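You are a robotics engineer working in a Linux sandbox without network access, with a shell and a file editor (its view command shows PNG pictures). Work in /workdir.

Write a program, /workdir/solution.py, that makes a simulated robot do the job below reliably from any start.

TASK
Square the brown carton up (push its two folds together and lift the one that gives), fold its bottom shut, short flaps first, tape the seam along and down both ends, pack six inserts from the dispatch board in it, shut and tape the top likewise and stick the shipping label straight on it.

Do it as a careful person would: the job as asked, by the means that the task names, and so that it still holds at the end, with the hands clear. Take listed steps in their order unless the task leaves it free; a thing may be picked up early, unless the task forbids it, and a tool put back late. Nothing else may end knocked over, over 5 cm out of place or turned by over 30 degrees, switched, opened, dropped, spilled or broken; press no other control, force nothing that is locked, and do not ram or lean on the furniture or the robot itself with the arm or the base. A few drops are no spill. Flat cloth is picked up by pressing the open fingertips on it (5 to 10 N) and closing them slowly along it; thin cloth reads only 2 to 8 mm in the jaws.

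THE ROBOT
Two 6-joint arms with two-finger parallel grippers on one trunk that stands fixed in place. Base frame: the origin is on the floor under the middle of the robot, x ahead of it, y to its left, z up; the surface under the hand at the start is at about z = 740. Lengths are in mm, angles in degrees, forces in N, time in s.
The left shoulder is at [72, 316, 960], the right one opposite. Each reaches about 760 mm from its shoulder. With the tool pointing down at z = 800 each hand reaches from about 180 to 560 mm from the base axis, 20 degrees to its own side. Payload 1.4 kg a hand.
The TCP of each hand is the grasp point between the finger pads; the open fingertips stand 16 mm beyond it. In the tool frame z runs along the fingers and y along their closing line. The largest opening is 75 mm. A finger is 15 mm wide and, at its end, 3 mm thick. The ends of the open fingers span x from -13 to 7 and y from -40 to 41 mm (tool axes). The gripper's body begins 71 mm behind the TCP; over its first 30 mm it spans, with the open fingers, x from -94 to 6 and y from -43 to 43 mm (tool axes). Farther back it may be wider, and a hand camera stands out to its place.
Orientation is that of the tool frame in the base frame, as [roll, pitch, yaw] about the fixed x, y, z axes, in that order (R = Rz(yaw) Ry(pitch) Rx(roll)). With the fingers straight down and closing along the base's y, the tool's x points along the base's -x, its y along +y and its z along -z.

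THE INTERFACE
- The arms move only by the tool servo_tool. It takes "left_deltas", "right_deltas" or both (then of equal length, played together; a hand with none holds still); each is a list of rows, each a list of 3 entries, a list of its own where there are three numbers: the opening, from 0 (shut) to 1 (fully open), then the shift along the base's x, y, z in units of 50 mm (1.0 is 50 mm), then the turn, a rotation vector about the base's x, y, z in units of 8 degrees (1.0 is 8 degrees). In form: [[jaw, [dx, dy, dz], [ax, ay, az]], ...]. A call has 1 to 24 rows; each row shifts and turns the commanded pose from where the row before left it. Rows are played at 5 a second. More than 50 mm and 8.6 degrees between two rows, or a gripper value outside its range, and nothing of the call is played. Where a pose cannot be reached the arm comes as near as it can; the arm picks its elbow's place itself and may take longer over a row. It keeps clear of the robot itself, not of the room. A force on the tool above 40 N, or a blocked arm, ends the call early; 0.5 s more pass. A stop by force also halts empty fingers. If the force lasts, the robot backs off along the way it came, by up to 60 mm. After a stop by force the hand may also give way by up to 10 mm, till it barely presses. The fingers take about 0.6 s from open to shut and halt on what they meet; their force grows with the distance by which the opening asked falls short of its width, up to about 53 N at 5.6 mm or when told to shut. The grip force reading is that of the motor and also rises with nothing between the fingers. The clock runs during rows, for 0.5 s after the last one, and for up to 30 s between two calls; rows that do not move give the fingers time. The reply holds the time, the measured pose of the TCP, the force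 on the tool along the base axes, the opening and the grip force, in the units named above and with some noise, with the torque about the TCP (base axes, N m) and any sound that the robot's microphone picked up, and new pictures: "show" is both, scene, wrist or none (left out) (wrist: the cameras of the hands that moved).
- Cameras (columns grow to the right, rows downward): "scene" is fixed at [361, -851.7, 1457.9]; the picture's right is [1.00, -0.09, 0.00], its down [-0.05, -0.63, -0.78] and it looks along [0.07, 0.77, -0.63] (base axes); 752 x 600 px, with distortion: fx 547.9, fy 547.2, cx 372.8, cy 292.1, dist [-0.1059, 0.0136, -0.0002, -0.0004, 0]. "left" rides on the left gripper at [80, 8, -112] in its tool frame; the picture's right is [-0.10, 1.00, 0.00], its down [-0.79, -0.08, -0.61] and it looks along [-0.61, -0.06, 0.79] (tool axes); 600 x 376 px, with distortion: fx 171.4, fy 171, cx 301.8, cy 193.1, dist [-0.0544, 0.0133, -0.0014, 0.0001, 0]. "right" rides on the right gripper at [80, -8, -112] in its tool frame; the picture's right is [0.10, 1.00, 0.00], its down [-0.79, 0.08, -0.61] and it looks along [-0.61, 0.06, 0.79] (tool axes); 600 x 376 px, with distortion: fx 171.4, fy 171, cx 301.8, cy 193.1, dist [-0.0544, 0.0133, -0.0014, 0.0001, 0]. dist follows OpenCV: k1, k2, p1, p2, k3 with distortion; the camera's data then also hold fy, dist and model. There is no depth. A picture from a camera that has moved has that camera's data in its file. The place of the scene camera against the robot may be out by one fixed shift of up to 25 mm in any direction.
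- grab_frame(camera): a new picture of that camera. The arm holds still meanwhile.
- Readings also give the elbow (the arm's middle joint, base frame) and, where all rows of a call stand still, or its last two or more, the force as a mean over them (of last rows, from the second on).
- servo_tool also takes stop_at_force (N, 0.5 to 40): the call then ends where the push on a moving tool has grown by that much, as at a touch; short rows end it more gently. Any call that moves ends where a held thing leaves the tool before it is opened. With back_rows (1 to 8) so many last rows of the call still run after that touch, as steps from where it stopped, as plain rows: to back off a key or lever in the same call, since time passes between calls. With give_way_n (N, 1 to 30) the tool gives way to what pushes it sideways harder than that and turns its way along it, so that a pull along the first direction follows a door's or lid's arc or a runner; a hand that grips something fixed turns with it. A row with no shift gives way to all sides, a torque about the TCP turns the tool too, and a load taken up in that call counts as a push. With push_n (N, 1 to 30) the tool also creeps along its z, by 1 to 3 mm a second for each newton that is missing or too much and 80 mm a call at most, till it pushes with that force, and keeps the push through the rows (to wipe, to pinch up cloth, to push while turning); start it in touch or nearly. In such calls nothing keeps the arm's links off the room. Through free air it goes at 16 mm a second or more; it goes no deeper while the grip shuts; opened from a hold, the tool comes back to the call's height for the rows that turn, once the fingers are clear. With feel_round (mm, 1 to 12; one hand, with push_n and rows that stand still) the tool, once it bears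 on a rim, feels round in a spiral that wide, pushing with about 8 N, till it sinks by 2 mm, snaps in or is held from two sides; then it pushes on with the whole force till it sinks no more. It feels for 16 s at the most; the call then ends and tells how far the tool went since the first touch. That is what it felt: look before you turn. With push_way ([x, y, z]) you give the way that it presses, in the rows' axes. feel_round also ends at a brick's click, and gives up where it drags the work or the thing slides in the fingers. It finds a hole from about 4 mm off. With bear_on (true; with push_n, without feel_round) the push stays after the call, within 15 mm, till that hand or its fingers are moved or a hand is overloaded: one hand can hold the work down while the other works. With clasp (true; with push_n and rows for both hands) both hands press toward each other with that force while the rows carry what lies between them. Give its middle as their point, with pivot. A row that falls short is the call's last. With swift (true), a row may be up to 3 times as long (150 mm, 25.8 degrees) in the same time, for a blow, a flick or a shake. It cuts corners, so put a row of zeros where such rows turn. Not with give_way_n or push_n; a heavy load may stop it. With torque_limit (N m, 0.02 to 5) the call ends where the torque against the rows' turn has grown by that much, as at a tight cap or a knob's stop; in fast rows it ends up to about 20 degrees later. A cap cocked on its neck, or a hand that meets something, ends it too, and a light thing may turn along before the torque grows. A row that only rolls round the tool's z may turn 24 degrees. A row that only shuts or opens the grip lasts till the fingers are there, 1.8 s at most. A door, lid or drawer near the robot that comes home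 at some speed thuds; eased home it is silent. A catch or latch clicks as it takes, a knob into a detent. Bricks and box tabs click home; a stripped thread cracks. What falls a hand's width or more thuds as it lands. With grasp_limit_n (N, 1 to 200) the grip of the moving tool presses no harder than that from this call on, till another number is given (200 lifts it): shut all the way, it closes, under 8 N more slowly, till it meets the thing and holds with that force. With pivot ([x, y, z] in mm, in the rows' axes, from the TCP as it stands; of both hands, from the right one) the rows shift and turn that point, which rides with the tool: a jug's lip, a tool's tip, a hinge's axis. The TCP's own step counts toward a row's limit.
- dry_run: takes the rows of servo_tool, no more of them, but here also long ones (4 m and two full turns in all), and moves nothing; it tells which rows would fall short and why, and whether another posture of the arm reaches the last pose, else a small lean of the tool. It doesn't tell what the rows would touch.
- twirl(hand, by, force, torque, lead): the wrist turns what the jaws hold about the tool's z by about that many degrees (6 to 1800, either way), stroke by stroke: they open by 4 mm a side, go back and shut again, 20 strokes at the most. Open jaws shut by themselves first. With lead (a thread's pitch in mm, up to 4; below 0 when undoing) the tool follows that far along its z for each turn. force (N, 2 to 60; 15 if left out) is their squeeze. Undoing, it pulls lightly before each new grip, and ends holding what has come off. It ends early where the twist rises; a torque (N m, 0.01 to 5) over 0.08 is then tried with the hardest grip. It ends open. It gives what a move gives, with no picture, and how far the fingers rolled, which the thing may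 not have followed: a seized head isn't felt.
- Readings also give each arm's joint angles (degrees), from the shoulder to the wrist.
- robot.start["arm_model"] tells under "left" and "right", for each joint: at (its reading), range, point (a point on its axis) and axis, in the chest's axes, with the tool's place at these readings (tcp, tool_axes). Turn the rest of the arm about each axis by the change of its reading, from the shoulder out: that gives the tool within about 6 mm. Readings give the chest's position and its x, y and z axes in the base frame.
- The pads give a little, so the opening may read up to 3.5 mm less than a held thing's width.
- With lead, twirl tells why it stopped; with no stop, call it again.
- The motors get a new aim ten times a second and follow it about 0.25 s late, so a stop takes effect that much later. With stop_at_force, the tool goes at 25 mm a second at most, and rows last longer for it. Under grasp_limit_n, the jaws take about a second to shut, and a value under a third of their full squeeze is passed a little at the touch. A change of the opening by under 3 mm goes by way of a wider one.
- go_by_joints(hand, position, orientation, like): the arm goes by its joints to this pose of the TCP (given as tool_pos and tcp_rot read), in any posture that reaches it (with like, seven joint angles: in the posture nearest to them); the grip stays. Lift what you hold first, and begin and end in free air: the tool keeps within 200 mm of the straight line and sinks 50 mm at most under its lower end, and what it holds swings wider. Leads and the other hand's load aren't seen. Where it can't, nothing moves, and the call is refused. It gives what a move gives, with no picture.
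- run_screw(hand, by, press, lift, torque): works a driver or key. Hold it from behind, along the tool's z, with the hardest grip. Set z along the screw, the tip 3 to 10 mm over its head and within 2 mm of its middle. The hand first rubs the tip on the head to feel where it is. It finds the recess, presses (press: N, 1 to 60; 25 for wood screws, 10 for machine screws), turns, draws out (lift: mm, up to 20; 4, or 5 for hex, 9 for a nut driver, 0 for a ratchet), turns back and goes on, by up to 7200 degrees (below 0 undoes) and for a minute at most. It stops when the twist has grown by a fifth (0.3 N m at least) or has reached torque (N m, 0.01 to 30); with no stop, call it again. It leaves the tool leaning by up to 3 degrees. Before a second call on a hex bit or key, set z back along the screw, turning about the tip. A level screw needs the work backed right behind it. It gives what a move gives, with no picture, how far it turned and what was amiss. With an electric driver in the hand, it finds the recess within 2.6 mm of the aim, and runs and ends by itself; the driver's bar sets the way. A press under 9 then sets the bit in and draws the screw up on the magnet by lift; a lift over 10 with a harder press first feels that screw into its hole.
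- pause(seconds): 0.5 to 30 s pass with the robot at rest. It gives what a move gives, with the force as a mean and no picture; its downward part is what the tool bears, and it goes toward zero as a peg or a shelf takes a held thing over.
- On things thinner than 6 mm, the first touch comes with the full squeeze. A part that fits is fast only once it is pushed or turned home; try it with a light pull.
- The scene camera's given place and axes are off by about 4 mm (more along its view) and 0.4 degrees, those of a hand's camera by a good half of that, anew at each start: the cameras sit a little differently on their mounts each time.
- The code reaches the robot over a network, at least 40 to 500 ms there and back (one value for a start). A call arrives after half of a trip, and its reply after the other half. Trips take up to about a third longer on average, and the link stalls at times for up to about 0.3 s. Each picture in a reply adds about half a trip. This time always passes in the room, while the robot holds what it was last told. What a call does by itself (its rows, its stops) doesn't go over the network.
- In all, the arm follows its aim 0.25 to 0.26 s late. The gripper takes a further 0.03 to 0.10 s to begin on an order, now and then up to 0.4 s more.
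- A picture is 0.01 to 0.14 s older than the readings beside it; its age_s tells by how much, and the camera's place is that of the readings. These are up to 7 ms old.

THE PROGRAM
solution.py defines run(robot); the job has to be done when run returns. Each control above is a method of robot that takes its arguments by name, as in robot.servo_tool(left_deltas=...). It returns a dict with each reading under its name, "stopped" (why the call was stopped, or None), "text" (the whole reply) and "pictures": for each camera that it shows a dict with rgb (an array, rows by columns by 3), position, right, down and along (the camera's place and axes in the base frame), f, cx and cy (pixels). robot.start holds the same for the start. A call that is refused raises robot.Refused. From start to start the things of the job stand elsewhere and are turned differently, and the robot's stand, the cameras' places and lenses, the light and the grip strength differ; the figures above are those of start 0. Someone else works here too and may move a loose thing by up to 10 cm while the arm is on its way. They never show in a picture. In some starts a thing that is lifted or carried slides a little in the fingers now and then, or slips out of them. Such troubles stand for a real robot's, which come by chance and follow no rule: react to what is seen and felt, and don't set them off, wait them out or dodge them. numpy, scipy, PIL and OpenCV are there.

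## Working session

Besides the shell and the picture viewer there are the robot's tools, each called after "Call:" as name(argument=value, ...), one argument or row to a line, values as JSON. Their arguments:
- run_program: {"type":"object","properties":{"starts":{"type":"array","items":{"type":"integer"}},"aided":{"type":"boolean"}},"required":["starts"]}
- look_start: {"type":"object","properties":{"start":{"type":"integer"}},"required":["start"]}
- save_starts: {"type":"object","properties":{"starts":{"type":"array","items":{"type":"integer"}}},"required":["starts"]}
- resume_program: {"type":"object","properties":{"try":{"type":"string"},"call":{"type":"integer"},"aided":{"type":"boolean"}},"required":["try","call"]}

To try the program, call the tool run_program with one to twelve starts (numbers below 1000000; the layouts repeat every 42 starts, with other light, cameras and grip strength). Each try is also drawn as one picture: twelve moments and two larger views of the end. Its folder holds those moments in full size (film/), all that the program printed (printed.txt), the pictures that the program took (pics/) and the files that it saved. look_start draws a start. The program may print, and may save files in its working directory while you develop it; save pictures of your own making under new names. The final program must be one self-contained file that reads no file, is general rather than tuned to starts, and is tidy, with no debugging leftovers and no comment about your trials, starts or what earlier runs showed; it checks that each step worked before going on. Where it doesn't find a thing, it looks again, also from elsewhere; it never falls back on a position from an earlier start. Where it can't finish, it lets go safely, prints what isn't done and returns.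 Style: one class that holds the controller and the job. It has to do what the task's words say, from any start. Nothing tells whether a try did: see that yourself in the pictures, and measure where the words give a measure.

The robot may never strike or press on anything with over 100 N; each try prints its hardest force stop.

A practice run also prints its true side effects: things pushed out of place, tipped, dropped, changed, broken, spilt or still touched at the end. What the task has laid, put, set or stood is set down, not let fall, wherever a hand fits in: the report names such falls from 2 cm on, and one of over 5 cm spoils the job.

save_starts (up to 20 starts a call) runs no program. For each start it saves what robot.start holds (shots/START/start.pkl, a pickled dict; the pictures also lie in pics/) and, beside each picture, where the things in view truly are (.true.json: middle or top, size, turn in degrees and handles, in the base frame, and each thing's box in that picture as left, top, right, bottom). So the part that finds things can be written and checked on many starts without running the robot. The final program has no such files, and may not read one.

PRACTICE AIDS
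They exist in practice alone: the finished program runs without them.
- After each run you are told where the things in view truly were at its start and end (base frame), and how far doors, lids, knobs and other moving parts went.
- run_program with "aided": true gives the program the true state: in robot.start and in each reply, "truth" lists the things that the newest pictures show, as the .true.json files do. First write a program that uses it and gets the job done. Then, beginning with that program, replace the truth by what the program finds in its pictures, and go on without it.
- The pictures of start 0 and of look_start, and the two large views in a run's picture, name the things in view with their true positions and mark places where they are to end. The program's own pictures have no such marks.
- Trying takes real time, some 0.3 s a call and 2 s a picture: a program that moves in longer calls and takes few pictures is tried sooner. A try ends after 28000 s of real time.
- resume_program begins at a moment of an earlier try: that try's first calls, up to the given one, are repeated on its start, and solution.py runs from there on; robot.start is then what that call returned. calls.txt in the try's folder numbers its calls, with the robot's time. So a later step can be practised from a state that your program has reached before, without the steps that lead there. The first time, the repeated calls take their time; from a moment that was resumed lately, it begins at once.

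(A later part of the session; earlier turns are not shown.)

View /tmp/m6.png

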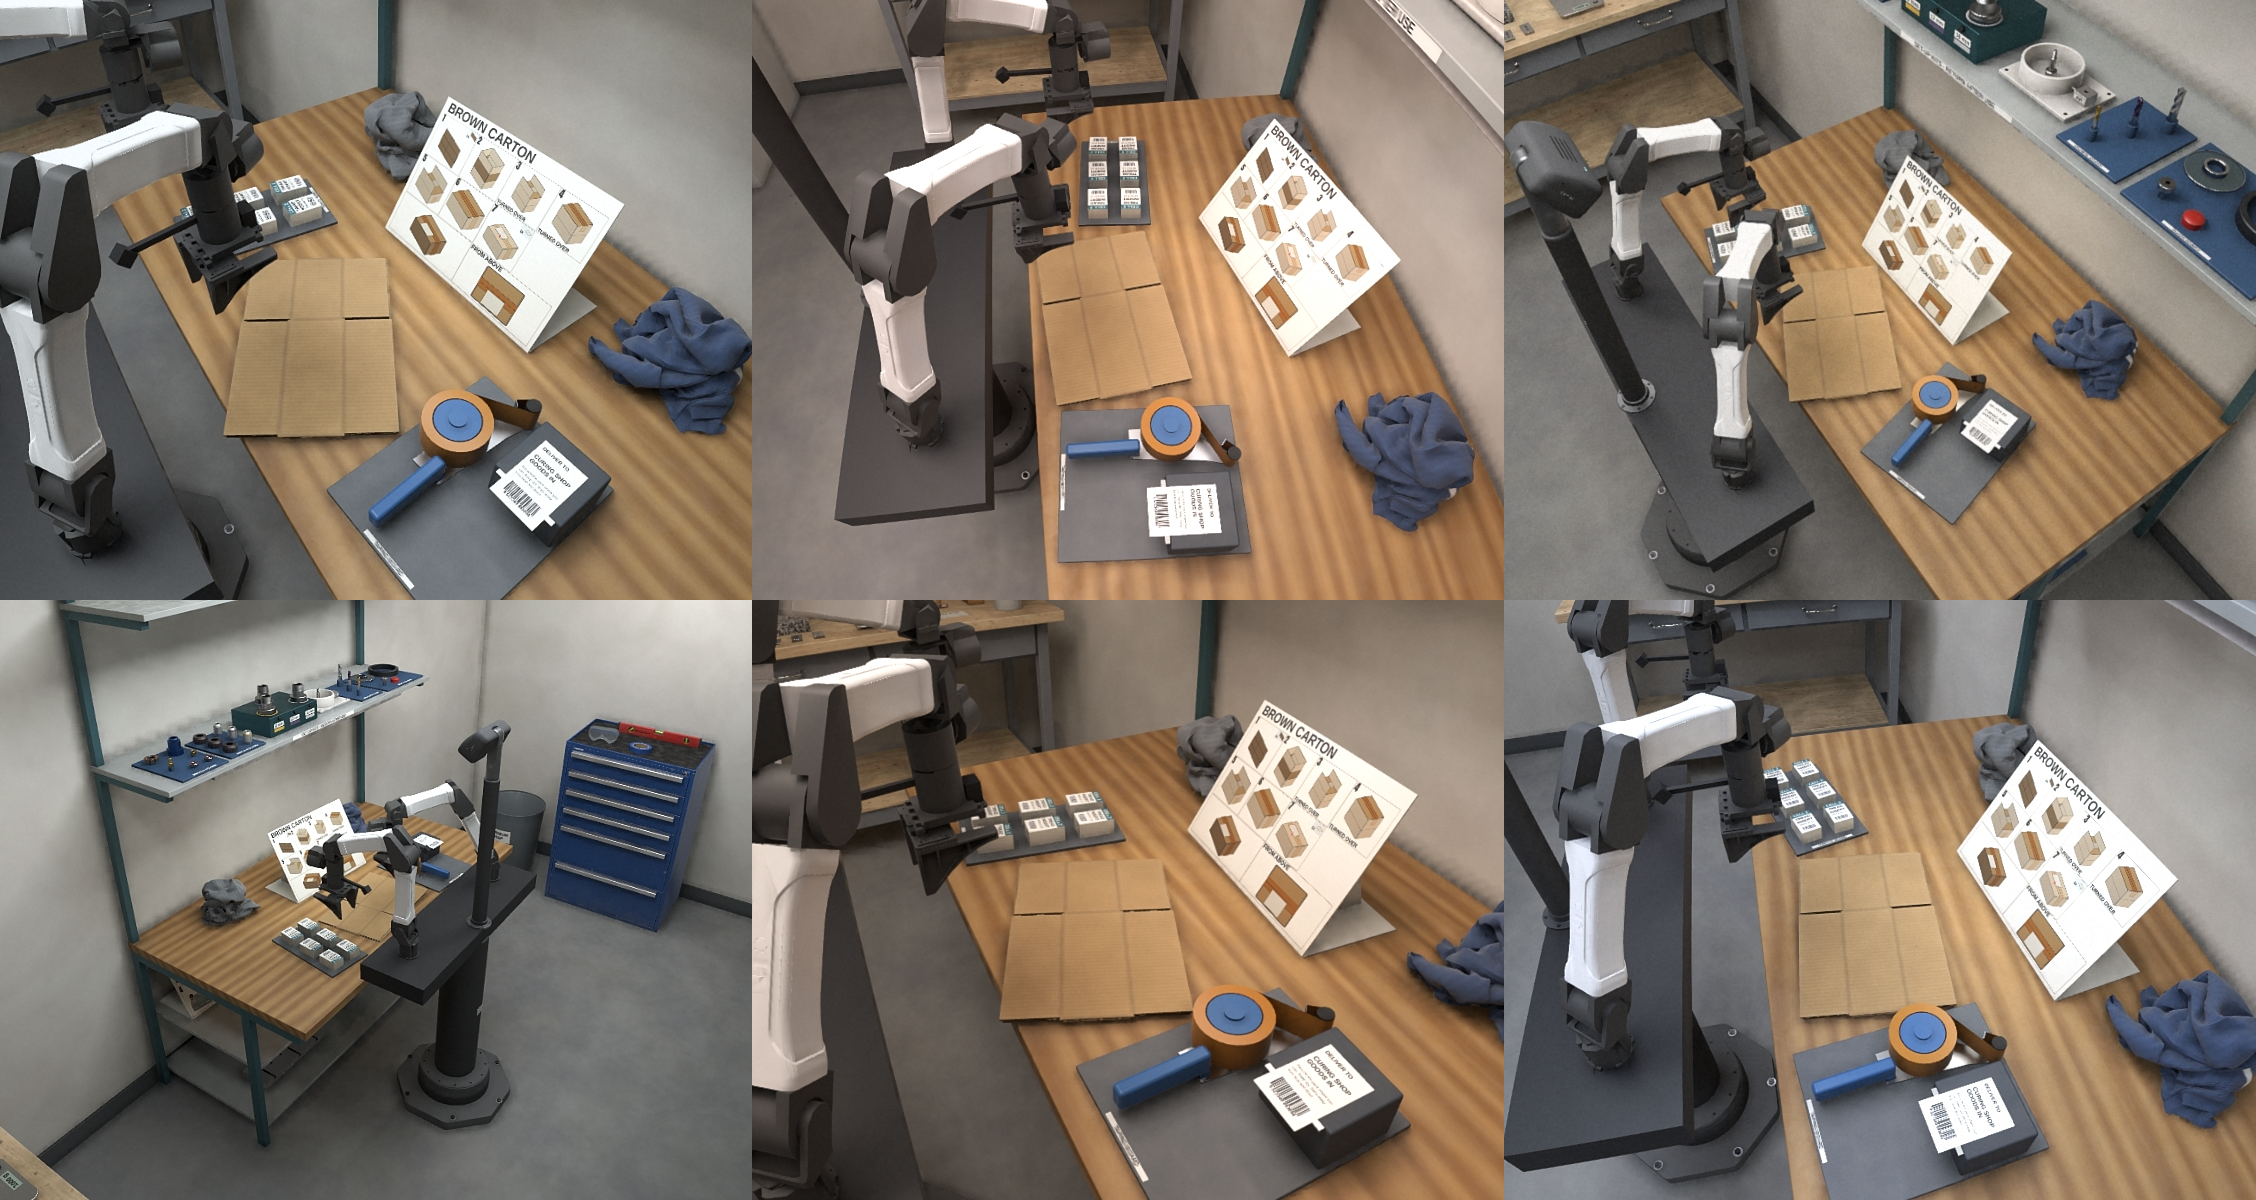

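```bash
cd /workdir; python3 -c "
import json,pickle,numpy as np
for s in range(46):
    T={}
    for c in ['scene','left','right']:
        for t in json.load(open(f'shots/{s}/pics/000_{c}.true.json'))['things']:
            T[t['name']]=t
    st=pickle.load(open(f'shots/{s}/start.pkl','rb'))
    g=lambda n:(tuple(int(v) for v in T[n].get('centre',T[n].get('top'))[:2]),int(T[n].get('yaw',0))) if n in T else None
    bw=T.get('brown carton back wall',{}).get('centre')
    print(s,'in',g('brown carton inside'),'bw',bw,'lab',g('shipping label'),'brd',g('dispatch board'),'gun',g('blue tape gun'),'cam',st['scene']['position'].astype(int),int(st['scene']['f']),int(st['left']['f']),int(st['right']['f']),st['chest position'][2], set(T)-{'insert','brown carton inside','shipping label','dispatch board','blue tape gun'}-{k for k in T if 'carton' in k})
"
```

```text
Traceback (most recent call last):
  File "<string>", line 11, in <module>
    print(s,'in',g('brown carton inside'),'bw',bw,'lab',g('shipping label'),'brd',g('dispatch board'),'gun',g('blue tape gun'),'cam',st['scene']['position'].astype(int),int(st['scene']['f']),int(st['left']['f']),int(st['right']['f']),st['chest position'][2], set(T)-{'insert','brown carton inside','shipping label','dispatch board','blue tape gun'}-{k for k in T if 'carton' in k})
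                                                                                                                                     ~~^^^^^^^^^
KeyError: 'scene'
```

```bash
cd /workdir; python3 -c "
import json,pickle,numpy as np
for s in range(46):
    T={}
    for c in ['scene','left','right']:
        for t in json.load(open(f'shots/{s}/pics/000_{c}.true.json'))['things']:
            T[t['name']]=t
    S=pickle.load(open(f'shots/{s}/start.pkl','rb')); st=S['pictures']
    g=lambda n:(tuple(int(v) for v in T[n].get('centre',T[n].get('top'))[:2]),int(T[n].get('yaw',0))) if n in T else None
    bw=T.get('brown carton back wall',{}).get('centre')
    print(s,'in',g('brown carton inside'),'lab',g('shipping label'),'brd',g('dispatch board'),'gun',g('blue tape gun'),'cam',st['scene']['position'].astype(int),int(st['scene']['f']),int(st['left']['f']),int(st['right']['f']),S['chest position'][2], bw and bw[2])
"
```

```text
0 in ((384, 30), -92) lab ((485, -489), -86) brd None gun None cam [ 361 -851 1457] 547 171 171 960.0 752.0
1 in ((466, 28), -92) lab ((532, -476), -87) brd ((533, 281), -102) gun None cam [ 185 -541 1620] 578 171 171 960.0 752.0
2 in ((294, -73), -91) lab ((443, -582), -91) brd ((463, 243), 23) gun None cam [ 242 -675 1691] 515 171 171 959.9 None
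3 in ((365, 73), -92) lab ((470, -433), -91) brd ((421, 392), 122) gun None cam [ 194 -643 1559] 537 171 171 960.0 752.0
4 in ((476, 75), -93) lab ((599, -429), -88) brd None gun None cam [ 147  889 1963] 737 171 171 960.1 752.0
5 in ((442, 119), -85) lab ((497, -389), -80) brd ((490, 461), 30) gun None cam [ -205 -1019  2052] 737 171 171 960.1 752.0
6 in ((489, 3), -122) lab ((578, -540), -85) brd None gun None cam [ 181 -698 1557] 594 171 171 959.8 752.0
7 in ((351, 47), -86) lab ((472, -481), -96) brd ((473, 365), 173) gun None cam [ 362 -616 1658] 493 171 171 960.2 752.0
8 in ((468, 74), -115) lab ((588, -490), -75) brd ((469, 368), -106) gun None cam [ -90 -999 2290] 737 171 171 960.0 752.0
9 in ((367, 57), -85) lab ((448, -477), -95) brd ((426, 321), 82) gun None cam [-949 2005 2330] 737 171 171 960.1 752.0
10 in ((509, 166), -113) lab ((590, -385), -90) brd ((550, 416), -99) gun None cam [ 213 -680 1414] 640 171 171 960.0 752.0
11 in ((462, 36), -97) lab ((542, -486), -85) brd ((432, 356), 14) gun None cam [ 345 -758 1582] 551 171 171 959.9 752.0
12 in ((340, -15), -90) lab ((440, -535), -90) brd ((394, 300), -151) gun None cam [  28  891 1750] 737 171 171 959.9 752.0
13 in ((476, 142), -93) lab ((524, -375), -89) brd ((500, 382), -86) gun ((479, -237), 3) cam [ 350  804 1398] 689 171 171 960.1 752.0
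14 in ((391, 70), -93) lab ((464, -436), -93) brd None gun None cam [ 189  607 1747] 621 171 171 960.0 752.0
15 in ((318, 128), -84) lab ((439, -393), -82) brd None gun None cam [ -463 -1063  1894] 737 171 171 960.0 752.0
16 in ((372, 28), -89) lab ((428, -478), -91) brd ((410, 336), -64) gun None cam [ 263 -697 1553] 507 171 171 960.0 752.0
17 in ((445, -21), -92) lab ((538, -526), -94) brd None gun None cam [ 306 -696 1683] 522 171 171 960.1 752.0
18 in ((404, -74), -94) lab ((520, -591), -86) brd ((417, 265), -22) gun None cam [ 231 -863 1504] 562 171 171 960.2 752.0
19 in ((444, -72), -66) lab ((578, -588), -92) brd None gun None cam [ 302  694 1593] 726 171 171 960.1 752.0
20 in ((325, 55), -93) lab ((437, -476), -89) brd None gun None cam [  -19 -1250  2016] 737 171 171 960.1 752.0
21 in ((428, 14), -116) lab ((495, -529), -91) brd ((436, 304), 92) gun None cam [  37 -711 1534] 601 171 171 960.1 752.0
22 in ((379, 145), -84) lab ((505, -377), -91) brd None gun None cam [ 299  969 1400] 627 171 171 960.0 752.0
23 in ((414, -28), -86) lab ((571, -538), -86) brd None gun None cam [ 276 -886 1453] 589 171 171 960.0 752.0
24 in ((353, -68), -87) lab ((518, -584), -87) brd ((413, 255), 15) gun None cam [ 166 -936 1390] 728 171 171 959.9 752.0
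25 in ((379, -13), -76) lab ((597, -490), -78) brd None gun None cam [ 235  536 1746] 572 171 171 959.9 752.0
26 in ((418, 30), -84) lab ((590, -489), -80) brd ((479, 372), 63) gun None cam [-369 -835 2206] 737 171 171 960.2 752.0
27 in ((424, -4), -97) lab ((473, -526), -89) brd ((490, 256), 77) gun None cam [-377 1054 1791] 737 171 171 960.1 752.0
28 in ((392, 2), -79) lab ((440, -535), -90) brd ((443, 318), 64) gun None cam [ -98 -958 2283] 737 171 171 960.0 752.0
29 in ((363, 93), -97) lab ((514, -431), -86) brd None gun None cam [ 382 1140 1785] 737 171 171 960.2 752.0
30 in ((449, 85), -101) lab ((538, -440), -88) brd None gun None cam [ 144  859 1954] 737 171 171 960.0 752.0
31 in ((367, 24), -87) lab ((421, -480), -91) brd ((420, 282), -100) gun None cam [ 195 -209 1800] 657 171 171 960.0 752.0
32 in ((423, 16), -97) lab ((567, -534), -85) brd ((533, 274), 81) gun None cam [ 207 -902 1398] 672 171 171 960.0 752.0
33 in ((374, -32), -8) lab ((503, -527), -92) brd ((489, 311), 43) gun None cam [  69 -658 1604] 631 171 171 960.1 752.0
34 in ((440, 85), -90) lab ((548, -429), -89) brd None gun None cam [ 371 -695 1584] 547 171 171 960.0 752.0
35 in ((466, 68), -89) lab ((566, -435), -92) brd ((548, 375), 2) gun None cam [ 416  778 1588] 608 171 171 959.9 752.0
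36 in ((340, 31), -84) lab ((477, -480), -87) brd None gun None cam [ -25 -748 1418] 628 171 171 960.1 752.0
37 in ((340, -15), -90) lab ((440, -535), -90) brd None gun None cam [-116  633 1568] 669 171 171 960.1 752.0
38 in ((342, -80), -76) lab ((387, -583), -86) brd ((385, 201), -95) gun None cam [-267  258 1430] 737 171 171 960.0 None
39 in ((386, 46), -91) lab ((584, -484), -81) brd ((479, 306), 77) gun None cam [ 292 -862 1919] 737 171 171 959.9 752.0
40 in ((338, -89), -91) lab ((515, -587), -89) brd None gun None cam [ 210  596 1649] 722 171 171 960.0 752.0
41 in ((458, 22), -85) lab ((602, -478), -88) brd ((539, 341), -138) gun None cam [ 233 -564 1665] 572 171 171 959.9 752.0
42 in ((384, 30), -92) lab ((484, -489), -86) brd None gun None cam [ 165 -761 1530] 575 171 171 960.2 752.0
43 in ((466, 28), -92) lab ((532, -476), -87) brd ((533, 281), -102) gun None cam [ 270 -282 1762] 596 171 171 960.1 752.0
44 in ((294, -73), -91) lab ((443, -583), -91) brd None gun None cam [ 103 -791 1567] 556 171 171 960.0 752.0
45 in ((365, 73), -92) lab ((470, -433), -91) brd ((422, 392), 122) gun None cam [ 125 -872 1816] 697 171 171 960.0 752.0
```

```bash
mkdir -p /workdir/dev; cd /workdir/dev; cat > geo.py <<'EOF'
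import numpy as np, cv2, json, pickle
from PIL import Image
def project(cam, P):
    P=np.asarray(P,float); d=P-np.asarray(cam['position'])
    z=d@np.asarray(cam['along']); z=np.where(z<1,np.nan,z)
    x=d@np.asarray(cam['right'])/z; y=d@np.asarray(cam['down'])/z
    k1,k2,p1,p2,k3=cam['dist']; r2=x*x+y*y
    s=1+k1*r2+k2*r2*r2+k3*r2**3
    xd=x*s+2*p1*x*y+p2*(r2+2*x*x); yd=y*s+p1*(r2+2*y*y)+2*p2*x*y
    return np.stack([cam['f']*xd+cam['cx'],cam['fy']*yd+cam['cy']],-1)
def ray(cam, uv):
    uv=np.asarray(uv,float).reshape(-1,1,2)
    K=np.array([[cam['f'],0,cam['cx']],[0,cam['fy'],cam['cy']],[0,0,1]])
    n=cv2.undistortPointsIter(uv,K,np.asarray(cam['dist'],float),None,None,(3,40,1e-8)).reshape(-1,2)
    d=n[:,:1]*np.asarray(cam['right'])+n[:,1:]*np.asarray(cam['down'])+np.asarray(cam['along'])
    return d/np.linalg.norm(d,axis=1,keepdims=True)
def onplane(cam,uv,z):
    d=ray(cam,uv); p=np.asarray(cam['position']); return p+d*((z-p[2])/d[:,2])[:,None]
def topview(cam,z,x0=100,x1=900,y0=-750,y1=750,res=2.0):
    xs=np.arange(x1,x0,-res); ys=np.arange(y1,y0,-res)
    X,Y=np.meshgrid(xs,ys,indexing='ij')
    uv=np.nan_to_num(project(cam,np.stack([X,Y,np.full_like(X,z)],-1)),nan=-10).astype(np.float32)
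    return cv2.remap(cam['rgb'],uv[...,0],uv[...,1],cv2.INTER_CUBIC)
def loadcam(path):
    c=json.load(open(path.replace('.png','.json'))); c['rgb']=np.array(Image.open(path).convert('RGB')); return c
EOF
python3 -c "
from geo import *
ims=[]
for s in range(42):
    S=pickle.load(open(f'../shots/{s}/start.pkl','rb'))
    t=topview(S['pictures']['scene'],745,x0=150,x1=950,res=4.0).copy()
    cv2.putText(t,str(s),(5,20),0,0.7,(255,255,0),2)
    ims.append(t)
W=np.vstack([np.hstack(ims[i*6:i*6+6]) for i in range(7)])
Image.fromarray(W).save('/tmp/top.png'); print(W.shape)
"
```

```text
(1400, 2250, 3)
```

View /tmp/top.png

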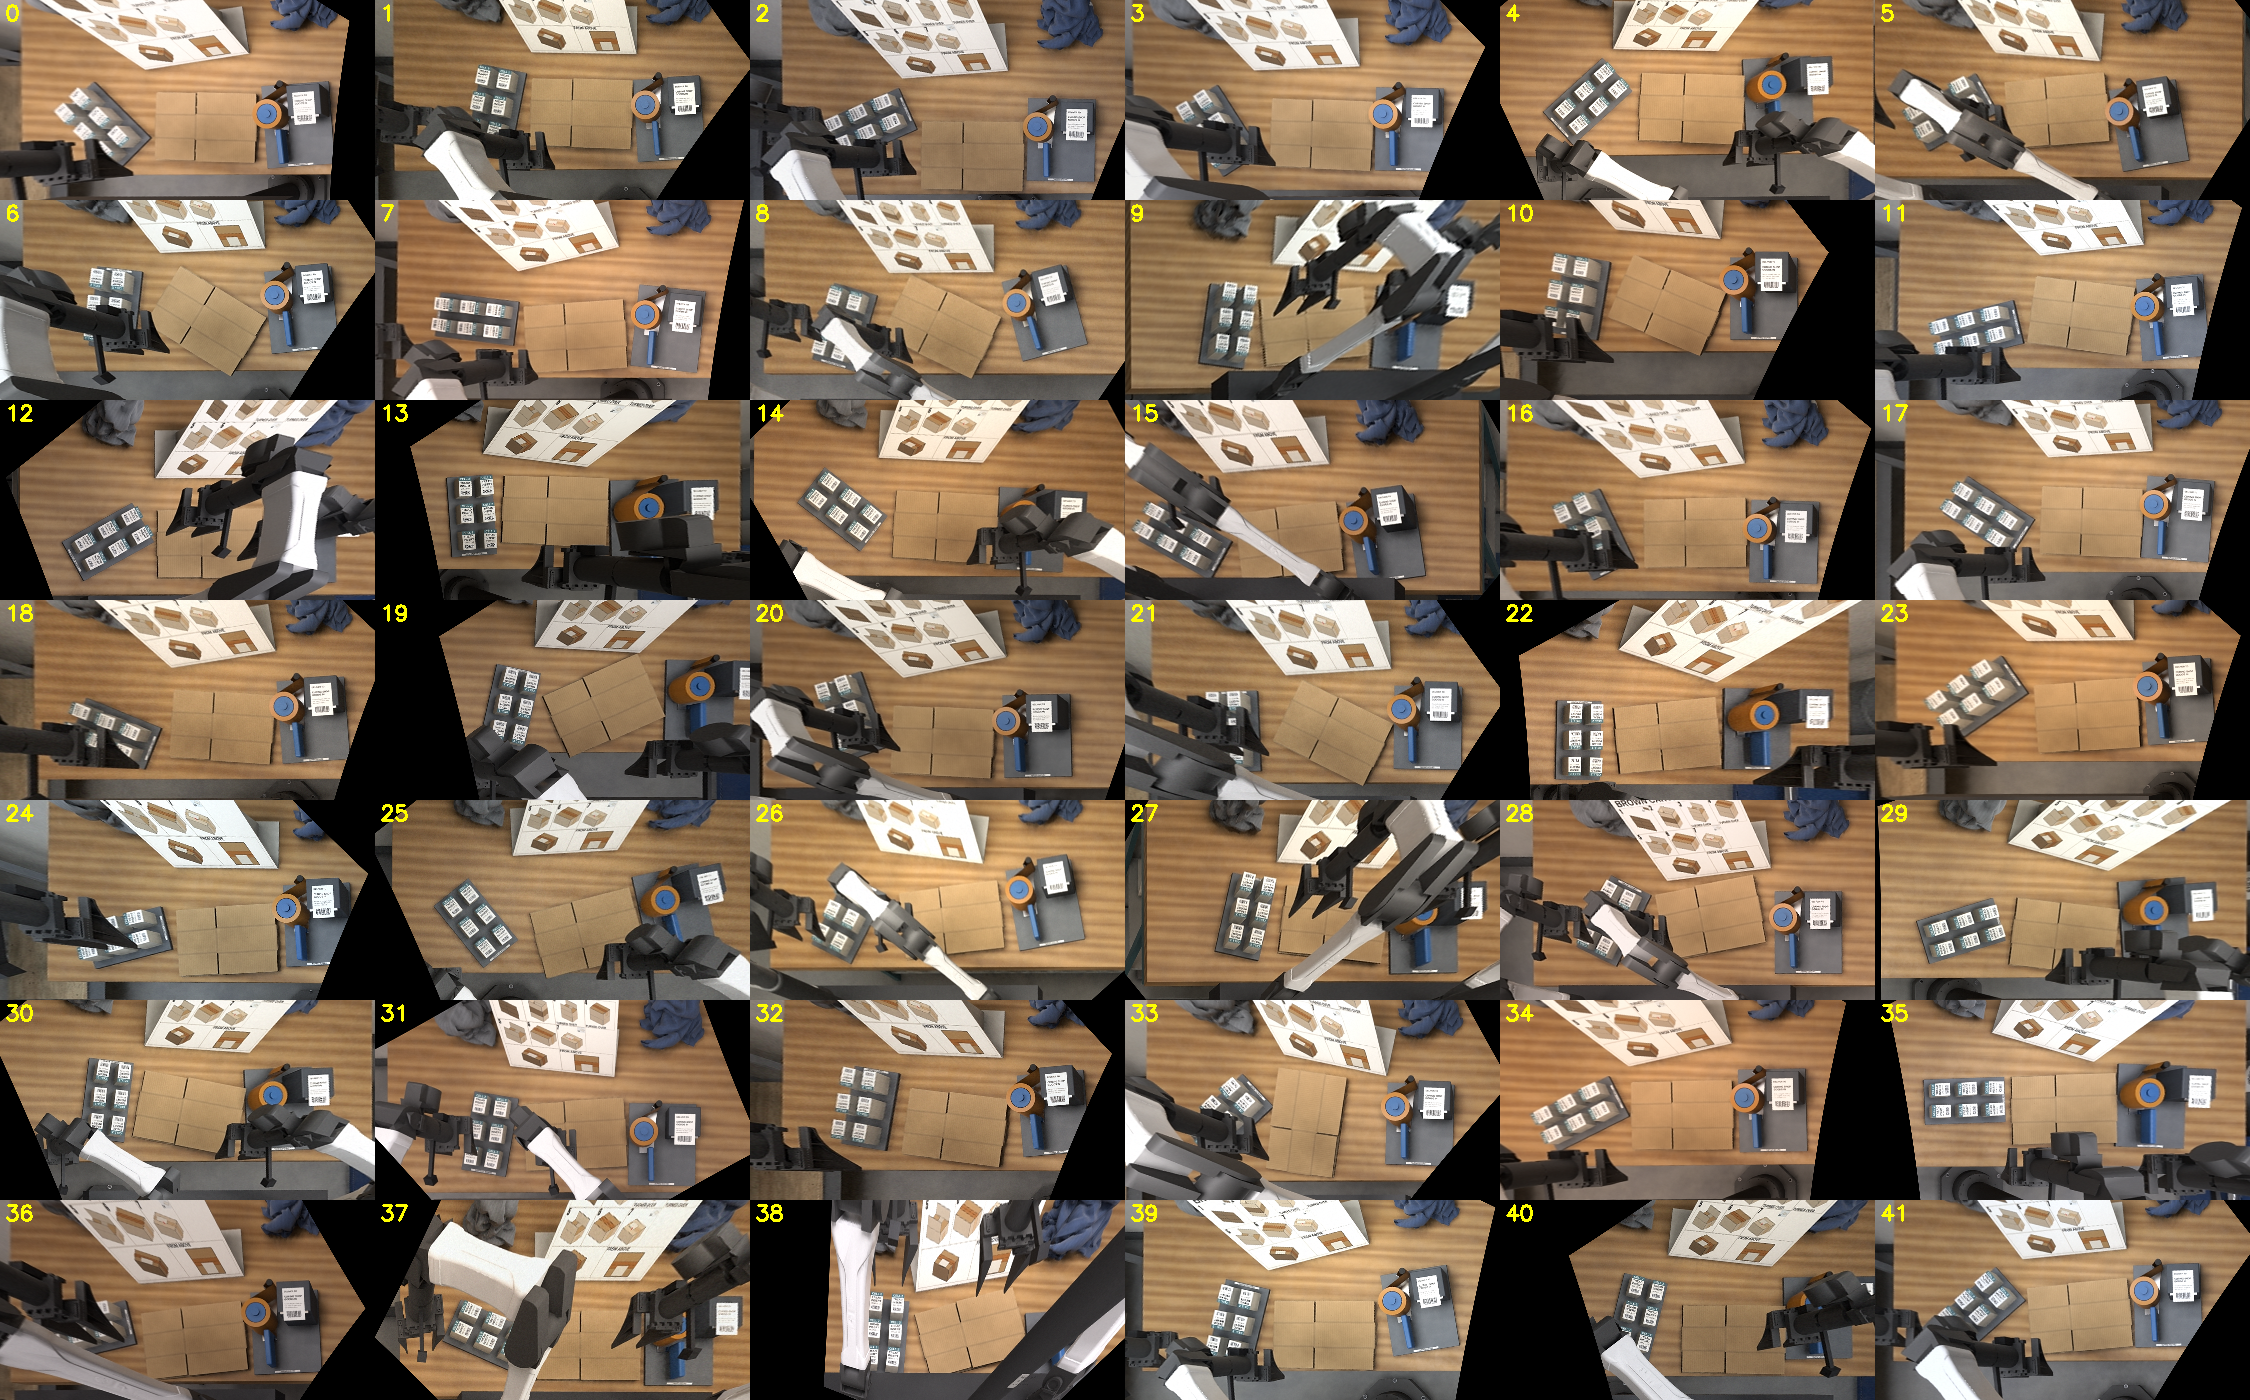

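```bash
cd /workdir; cat > solution.py <<'EOF'
import numpy as np, time, os, sys
from scipy.spatial.transform import Rotation as Rot
def pose(r,h):
    return np.array(r[h+'_tool_pos']), Rot.from_euler('xyz',r[h+'_tcp_rot'],degrees=True).as_matrix()
def run(robot):
    print(os.getcwd(), [a for a in dir(robot) if not a.startswith('_')])
    r=robot.start
    print(r.keys())
    t0=time.time()
    def show(r,tag):
        print(tag, round(time.time()-t0,1), r['t'], r['right_tool_pos'], r['right_tcp_rot'], r['right_ft_force'], r['stopped'])
    z=[1,[0,0,0],[0,0,0]]
    r=robot.servo_tool(right_deltas=[z,z]); show(r,'still'); print(r['text']); print(r.keys())
    r=robot.servo_tool(right_deltas=[z,z]); show(r,'still')
    r=robot.servo_tool(right_deltas=[[1,[0.5,0,0],[0,0,0]]]*4); show(r,'x+100')
    r=robot.servo_tool(right_deltas=[z,z]); show(r,'still')
    r=robot.servo_tool(right_deltas=[z,z]); show(r,'still')
    r=robot.servo_tool(right_deltas=[[1,[0,-0.9,0],[0,0,0]]]*8); show(r,'y-360')
    r=robot.servo_tool(right_deltas=[z,z],show='both'); show(r,'still'); print(r['text']); print(r.get('truth'))
    for i in range(3):
        r=robot.servo_tool(right_deltas=[[1,[0,0,-0.2],[0,0,0]]]); show(r,'z-10')
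    for i in range(3):
        r=robot.servo_tool(right_deltas=[[1,[0,0,0.2],[0,0,0]]]); show(r,'z+10')
    for i in range(5):
        r=robot.servo_tool(right_deltas=[[1,[0,0.04,0],[0,0,0]]]); show(r,'y+2')
    r=robot.dry_run(right_deltas=[[1,[8,0,0],[0,0,0]]]); print(r)
    r=robot.grab_frame(camera='right'); print(r.keys(), r['text'], r.get('truth'))
    r=robot.pause(seconds=1); print(r['text'])
EOF
```

```text
(no output)
```

Call:
run_program(
  starts=[0],
  aided=true,
)

```text
start 0: the program ran to its end; ended at 23 s after 21 calls; force stops 0; side effects: none; picture: runs/004_start0/film.png
truly, at the start (base frame, mm): brown carton middle [429.0, 29.0, 742.0], turned -92.0 degrees; insert middle [388.0, 241.0, 765.0], turned 134.0 degrees; brown carton inside top [384.0, 30.0, 828.0], turned -92.0 degrees; insert middle [330.0, 299.0, 765.0], turned 136.0 degrees; insert middle [474.0, 443.0, 765.0], turned 133.0 degrees; insert middle [460.0, 313.0, 765.0], turned 135.0 degrees; insert middle [402.0, 371.0, 765.0], turned 137.0 degrees; insert middle [532.0, 386.0, 765.0], turned 136.0 degrees; shipping label middle [485.0, -489.0, 823.0], turned -86.0 degrees; brown carton front bottom flap middle [335.0, 32.0, 742.0], turned to 0.0 degrees (shut 90.0, open 0.0); brown carton left bottom flap middle [340.0, 67.0, 749.0], turned to 0.0 degrees (shut 90.0, open 0.0); brown carton back bottom flap middle [330.0, -138.0, 752.0], turned to 0.0 degrees (shut 90.0, open 0.0); brown carton right bottom flap middle [333.0, -173.0, 745.0], turned to -0.0 degrees (shut 90.0, open 0.0); brown carton left wall middle [430.0, 64.0, 749.0], turned to 2.0 degrees (shut 90.0, open 0.0); brown carton back wall middle [424.0, -141.0, 752.0], turned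 to 178.0 degrees (shut 90.0, open 0.0); brown carton right wall middle [423.0, -176.0, 745.0], turned to 2.0 degrees (shut 90.0, open 0.0)
truly, at the end (base frame, mm): brown carton middle [429.0, 29.0, 742.0], turned -92.0 degrees; insert middle [388.0, 241.0, 765.0], turned 134.0 degrees; brown carton inside top [384.0, 30.0, 828.0], turned -92.0 degrees; insert middle [330.0, 299.0, 765.0], turned 136.0 degrees; insert middle [474.0, 443.0, 765.0], turned 133.0 degrees; insert middle [460.0, 313.0, 765.0], turned 135.0 degrees; insert middle [402.0, 371.0, 765.0], turned 137.0 degrees; insert middle [532.0, 386.0, 765.0], turned 136.0 degrees; shipping label middle [485.0, -489.0, 823.0], turned -86.0 degrees; blue tape gun middle [433.0, -353.0, 777.0], turned 6.0 degrees; taping board middle [435.0, -423.0, 744.0], turned -86.0 degrees; label feeder middle [511.0, -487.0, 785.0], turned -86.0 degrees; brown carton right bottom flap middle [333.0, -173.0, 745.0], turned to -0.0 degrees (shut 90.0, open 0.0); brown carton right wall middle [423.0, -176.0, 745.0], turned to 2.0 degrees (shut 90.0, open 0.0); brown carton back bottom flap middle [330.0, -138.0, 752.0], turned to 0.0 degrees (shut 90.0, open 0.0); brown carton back wall middle [424.0, -141.0, 752.0], turned to 178.0 degrees (shut 90.0, open 0.0)
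truly, parts that move: brown carton front bottom flap turns from 90 (shut) to 0 (open) degrees: 0 at the start, 0 to 0 on the way, 0 at the end; brown carton left bottom flap turns from 90 (shut) to 0 (open) degrees: 0 at the start, 0 to 0 on the way, 0 at the end; brown carton back bottom flap turns from 90 (shut) to 0 (open) degrees: 0 at the start, 0 to 0 on the way, 0 at the end; brown carton right bottom flap turns from 90 (shut) to 0 (open) degrees: -0 at the start, -0 to -0 on the way, -0 at the end; brown carton left wall turns from 90 (shut) to 0 (open) degrees: 2 at the start, 2 to 2 on the way, 2 at the end; brown carton back wall turns from 90 (shut) to 0 (open) degrees: 178 at the start, 178 to 178 on the way, 178 at the end; brown carton right wall turns from 90 (shut) to 0 (open) degrees: 2 at the start, 2 to 2 on the way, 2 at the end
t_top_z': [748.0, 782.0]}, {'name': 'insert', 'centre': [402.0, 371.0, 765.0], 'size': [48.0, 72.0, 34.0], 'yaw': 137.0, 'tilt': 0, 'foot_top_z': [748.0, 782.0]}, {'name': 'insert', 'centre': [532.0, 386.0, 765.0], 'size': [48.0, 72.0, 34.0], 'yaw': 136.0, 'tilt': 0, 'foot_top_z': [748.0, 782.0]}, {'name': 'shipping label', 'centre': [485.0, -489.0, 823.0], 'size': [76.0, 114.0, 0.0], 'yaw': -86.0, 'tilt': 0, 'foot_top_z': [822.0, 824.0]}, {'name': 'blue tape gun', 'centre': [433.0, -353.0, 777.0], 'size': [307.0, 125.0, 58.0], 'yaw': 6.0, 'tilt': 0, 'foot_top_z': [748.0, 806.0], 'handles': [[342.0, -381.0, 777.0]]}, {'name': 'taping board', 'centre': [435.0, -423.0, 744.0], 'size': [270.0, 330.0, 8.0], 'yaw': -86.0, 'tilt': 0, 'foot_top_z': [740.0, 748.0]}, {'name': 'label feeder', 'centre': [511.0, -487.0, 785.0], 'size': [120.0, 118.0, 75.0], 'yaw': -86.0, 'tilt': 0, 'foot_top_z': [748.0, 823.0]}, {'name': 'brown carton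 right bottom flap', 'centre': [333.0, -173.0, 745.0], 'handles': [[299.0, -145.0, 744.0]], 'moves': 'turns', 'axis': [0.03, 1.0, -0.03], 'pivot': [376.0, -175.0, 745.0], 'now': -0.0, 'shut_open': [90.0, 0.0]}, {'name': 'brown carton right wall', 'centre': [423.0, -176.0, 745.0], 'moves': 'turns', 'axis': [-1.0, 0.03, 0.0], 'pivot': [425.0, -91.0, 743.0], 'now': 2.0, 'shut_open': [90.0, 0.0]}, {'name': 'brown carton back bottom flap', 'centre': [330.0, -138.0, 752.0], 'handles': [[294.0, -176.0, 752.0]], 'moves': 'turns', 'axis': [-0.03, -1.0, 0.0], 'pivot': [373.0, -139.0, 752.0], 'now': 0.0, 'shut_open': [90.0, 0.0]}, {'name': 'brown carton back wall', 'centre': [424.0, -141.0, 752.0], 'moves': 'turns', 'axis': [-1.0, 0.03, 0.0], 'pivot': [421.0, -261.0, 750.0], 'now': 178.0, 'shut_open': [90.0, 0.0]}]
t: 23.2
left_tool_pos: [186.4, 518.2, 959.9]
left_tcp_rot: [-180.0, -0.4, -179.2]
left_ft_force: [0.9, 0.3, 0.2]
left_mean force: [-0.02, 0.06, -0.06]
left_torque: [0.0, -0.01, 0.0]
left_opening: 75.0
left_grip_force: 0.1
left_joint angles: [-51.9, 1.6, 0.0, 107.6, 71.0, 90.3, -51.1]
left_elbow: [77.0, 321.9, 1223.8]
right_tool_pos: [366.4, -380.3, 961.2]
right_tcp_rot: [179.9, -0.4, -178.5]
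right_ft_force: [-1.5, -0.7, -1.0]
right_mean force: [-1.53, -0.54, -1.34]
right_torque: [-0.07, -0.01, 0.03]
right_opening: 75.0
right_grip_force: 0.0
right_joint angles: [-12.7, 19.7, 0.0, 85.8, 75.0, 90.0, -14.3]
right_elbow: [165.9, -324.0, 1208.9]
chest position: [-0.2, -0.3, 960.0]
chest axes: [[1.0, 0.0, 0.0], [0.0, 1.0, 0.0], [0.0, 0.0, 1.0]]
```

```bash
cd /workdir; ls -R runs | head -40; cat runs/004_start0/calls.txt | cut -c1-200; cut -c1-400 runs/004_start0/printed.txt | head -100
```

```text
runs:
004_start0

runs/004_start0:
calls.txt
film
film.png
pics
printed.txt
solution.py

runs/004_start0/film:
00_0s.png
01_0s.png
02_6s.png
03_6s.png
04_10s.png
05_10s.png
06_16s.png
07_16s.png
08_21s.png
09_21s.png
10_23s.png
11_23s.png

runs/004_start0/pics:
000_left.json
000_left.png
000_right.json
000_right.png
000_scene.json
000_scene.png
008_right.json
008_right.png
008_scene.json
008_scene.png
023_right.json
023_right.png
1 1.6 s servo_tool
2 2.7 s servo_tool
3 4.4 s servo_tool
4 5.5 s servo_tool
5 6.7 s servo_tool
6 9.0 s servo_tool
7 10.2 s servo_tool
8 11.3 s servo_tool
9 12.3 s servo_tool
10 13.2 s servo_tool
11 14.2 s servo_tool
12 15.1 s servo_tool
13 16.1 s servo_tool
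14 17.0 s servo_tool
15 18.0 s servo_tool
16 19.0 s servo_tool
17 19.9 s servo_tool
18 20.9 s servo_tool
19 21.1 s dry_run
20 21.3 s grab_frame
21 23.2 s pause
/workdir/runs/004_start0 ['Refused', 'start']
dict_keys(['stopped', 'text', 't', 'left_tool_pos', 'left_tcp_rot', 'left_ft_force', 'left_torque', 'left_opening', 'left_grip_force', 'left_joint angles', 'left_elbow', 'right_tool_pos', 'right_tcp_rot', 'right_ft_force', 'right_torque', 'right_opening', 'right_grip_force', 'right_joint angles', 'right_elbow', 'chest position', 'chest axes', 'truth', 'pictures', 'arm_model'])
still 2.0 1.6 [267.1, -24.4, 964.1] [179.2, -0.3, -178.6] [-0.3, 0.7, -0.5] None
t: 1.6
left_tool_pos: [186.4, 518.2, 960.0]
left_tcp_rot: [-180.0, -0.4, -179.2]
left_ft_force: [0.1, 0.2, 0.3]
left_mean force: [-0.02, -0.18, 0.03]
left_torque: [-0.02, -0.03, 0.01]
left_opening: 75.0
left_grip_force: 0.1
left_joint angles: [-51.9, 1.6, 0.0, 107.6, 71.0, 90.3, -51.1]
left_elbow: [77.0, 321.9, 1223.8]
right_tool_pos: [267.1, -24.4, 964.1]
right_tcp_rot: [179.2, -0.3, -178.6]
right_ft_force: [-0.3, 0.7, -0.5]
right_mean force: [-0.17, 0.08, -0.02]
right_torque: [0.02, 0.01, -0.01]
right_opening: 75.0
right_grip_force: 0.1
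right_joint angles: [47.4, 22.2, 0.0, 81.6, 75.8, 89.2, 46.0]
right_elbow: [141.2, -212.2, 1203.9]
right joints allow a turn about the tool's z of: [70.0, -170.0]
chest position: [-0.2, -0.3, 960.0]
chest axes: [[1.0, 0.0, 0.0], [0.0, 1.0, 0.0], [0.0, 0.0, 1.0]]
dict_keys(['stopped', 'text', 't', 'left_tool_pos', 'left_tcp_rot', 'left_ft_force', 'left_mean force', 'left_torque', 'left_opening', 'left_grip_force', 'left_joint angles', 'left_elbow', 'right_tool_pos', 'right_tcp_rot', 'right_ft_force', 'right_mean force', 'right_torque', 'right_opening', 'right_grip_force', 'right_joint angles', 'right_elbow', "right joints allow a turn about the tool's z of
still 3.4 2.7 [267.1, -24.4, 964.1] [179.2, -0.3, -178.6] [-0.5, -0.4, -0.1] None
x+100 5.5 4.4 [368.6, -21.3, 968.0] [178.4, 1.0, -179.4] [-6.8, -4.9, -2.5] None
still 6.8 5.5 [367.3, -22.9, 969.5] [178.7, 0.6, -179.1] [-6.5, -4.0, -2.9] None
still 9.4 6.7 [367.3, -22.8, 969.6] [178.6, 0.6, -179.1] [-6.5, -4.4, -2.5] None
y-360 12.1 9.0 [363.0, -381.9, 962.6] [179.8, -1.0, 179.1] [-3.5, -0.1, -1.9] None
still 15.8 10.2 [363.3, -384.1, 963.0] [179.8, -0.9, -179.4] [-2.3, 0.2, -1.1] None
t: 10.2
left_tool_pos: [186.4, 518.2, 959.9]
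left_tcp_rot: [-180.0, -0.4, -179.2]
left_ft_force: [0.8, 0.1, -0.2]
left_mean force: [0.3, 0.15, -0.06]
left_torque: [-0.03, -0.02, 0.02]
left_opening: 75.0
left_grip_force: 0.0
left_joint angles: [-51.9, 1.6, 0.0, 107.6, 71.0, 90.3, -51.1]
left_elbow: [77.0, 321.9, 1223.8]
right_tool_pos: [363.3, -384.1, 963.0]
right_tcp_rot: [179.8, -0.9, -179.4]
right_ft_force: [-2.3, 0.2, -1.1]
right_mean force: [-2.98, 0.82, -1.41]
right_torque: [-0.02, -0.01, -0.06]
right_opening: 75.0
right_grip_force: 0.0
right_joint angles: [-13.5, 19.7, 0.0, 85.4, 75.8, 90.0, -14.2]
right_elbow: [166.1, -325.0, 1208.9]
right joints allow a turn about the tool's z of: [140.0, -100.0]
chest position: [-0.2, -0.3, 960.0]
chest axes: [[1.0, 0.0, 0.0], [0.0, 1.0, 0.0], [0.0, 0.0, 1.0]]
[{'name': 'brown carton', 'centre': [429.0, 29.0, 742.0], 'size': [240.0, 101.0, 4.0], 'yaw': -92.0, 'tilt': 0, 'foot_top_z': [740.0, 743.0]}, {'name': 'insert', 'centre': [388.0, 241.0, 765.0], 'size': [48.0, 72.0, 34.0], 'yaw': 134.0, 'tilt': 0, 'foot_top_z': [748.0, 782.0]}, {'name': 'brown carton inside', 'top': [384.0, 30.0, 828.0], 'size': [228.0, 158.0], 'yaw': -92.0}, {'name': 'insert', 'c
z-10 17.1 11.3 [366.4, -384.5, 960.2] [180.0, -0.2, -179.3] [0.5, 0.0, 1.8] None
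z-10 18.3 12.3 [365.9, -385.3, 951.1] [180.0, -0.2, -179.3] [1.1, -0.9, 1.2] None
z-10 19.7 13.2 [366.4, -385.0, 942.4] [-179.9, 0.1, -179.3] [0.6, -0.2, 1.4] None
z+10 20.9 14.2 [366.3, -385.3, 942.6] [-179.9, 0.1, -179.3] [-3.5, 1.4, -0.7] None
z+10 21.9 15.1 [365.7, -385.7, 950.3] [-180.0, -0.1, -179.3] [-3.5, 0.8, -1.9] None
z+10 23.0 16.1 [366.5, -385.7, 960.0] [-180.0, -0.1, -179.3] [-3.6, 1.1, -1.7] None
y+2 25.3 17.0 [364.9, -384.6, 960.5] [179.9, -0.5, -179.2] [-3.3, 1.4, -1.8] None
y+2 26.4 18.0 [365.1, -383.7, 960.4] [179.9, -0.5, -179.0] [-2.7, 0.5, -2.1] None
y+2 27.5 19.0 [365.2, -383.5, 960.5] [179.9, -0.5, -179.0] [-2.7, -0.3, -2.0] None
y+2 28.5 19.9 [365.7, -381.7, 961.0] [179.9, -0.5, -178.7] [-3.4, -0.3, -2.3] None
y+2 29.8 20.9 [366.2, -380.5, 961.0] [179.9, -0.5, -178.5] [-1.3, -0.8, -1.4] None
{'stopped': None, 'text': 'right hand would fall short: row 1 (row 1: joint 4 at its end (1 is at the shoulder); short by 313.0 mm and 0.0 degrees; no clear posture reaches the last pose from here)', 'right hand would fall short': 'row 1 (row 1: joint 4 at its end (1 is at the shoulder); short by 313.0 mm and 0.0 degrees; no clear posture reaches the last pose from here)', 'truth': [{'name': 'brow
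dict_keys(['stopped', 'text', 'taken', 'truth', 'pictures']) taken [{'name': 'brown carton', 'centre': [429.0, 29.0, 742.0], 'size': [240.0, 101.0, 4.0], 'yaw': -92.0, 'tilt': 0, 'foot_top_z': [740.0, 743.0]}, {'name': 'insert', 'centre': [388.0, 241.0, 765.0], 'size': [48.0, 72.0, 34.0], 'yaw': 134.0, 'tilt': 0, 'foot_top_z': [748.0, 782.0]}, {'name': 'brown carton inside', 'top': [384.0, 30.0, 8
t: 23.2
left_tool_pos: [186.4, 518.2, 959.9]
left_tcp_rot: [-180.0, -0.4, -179.2]
left_ft_force: [0.9, 0.3, 0.2]
left_mean force: [-0.02, 0.06, -0.06]
left_torque: [0.0, -0.01, 0.0]
left_opening: 75.0
left_grip_force: 0.1
left_joint angles: [-51.9, 1.6, 0.0, 107.6, 71.0, 90.3, -51.1]
left_elbow: [77.0, 321.9, 1223.8]
right_tool_pos: [366.4, -380.3, 961.2]
right_tcp_rot: [179.9, -0.4, -178.5]
right_ft_force: [-1.5, -0.7, -1.0]
right_mean force: [-1.53, -0.54, -1.34]
right_torque: [-0.07, -0.01, 0.03]
right_opening: 75.0
right_grip_force: 0.0
right_joint angles: [-12.7, 19.7, 0.0, 85.8, 75.0, 90.0, -14.3]
right_elbow: [165.9, -324.0, 1208.9]
chest position: [-0.2, -0.3, 960.0]
chest axes: [[1.0, 0.0, 0.0], [0.0, 1.0, 0.0], [0.0, 0.0, 1.0]]
```

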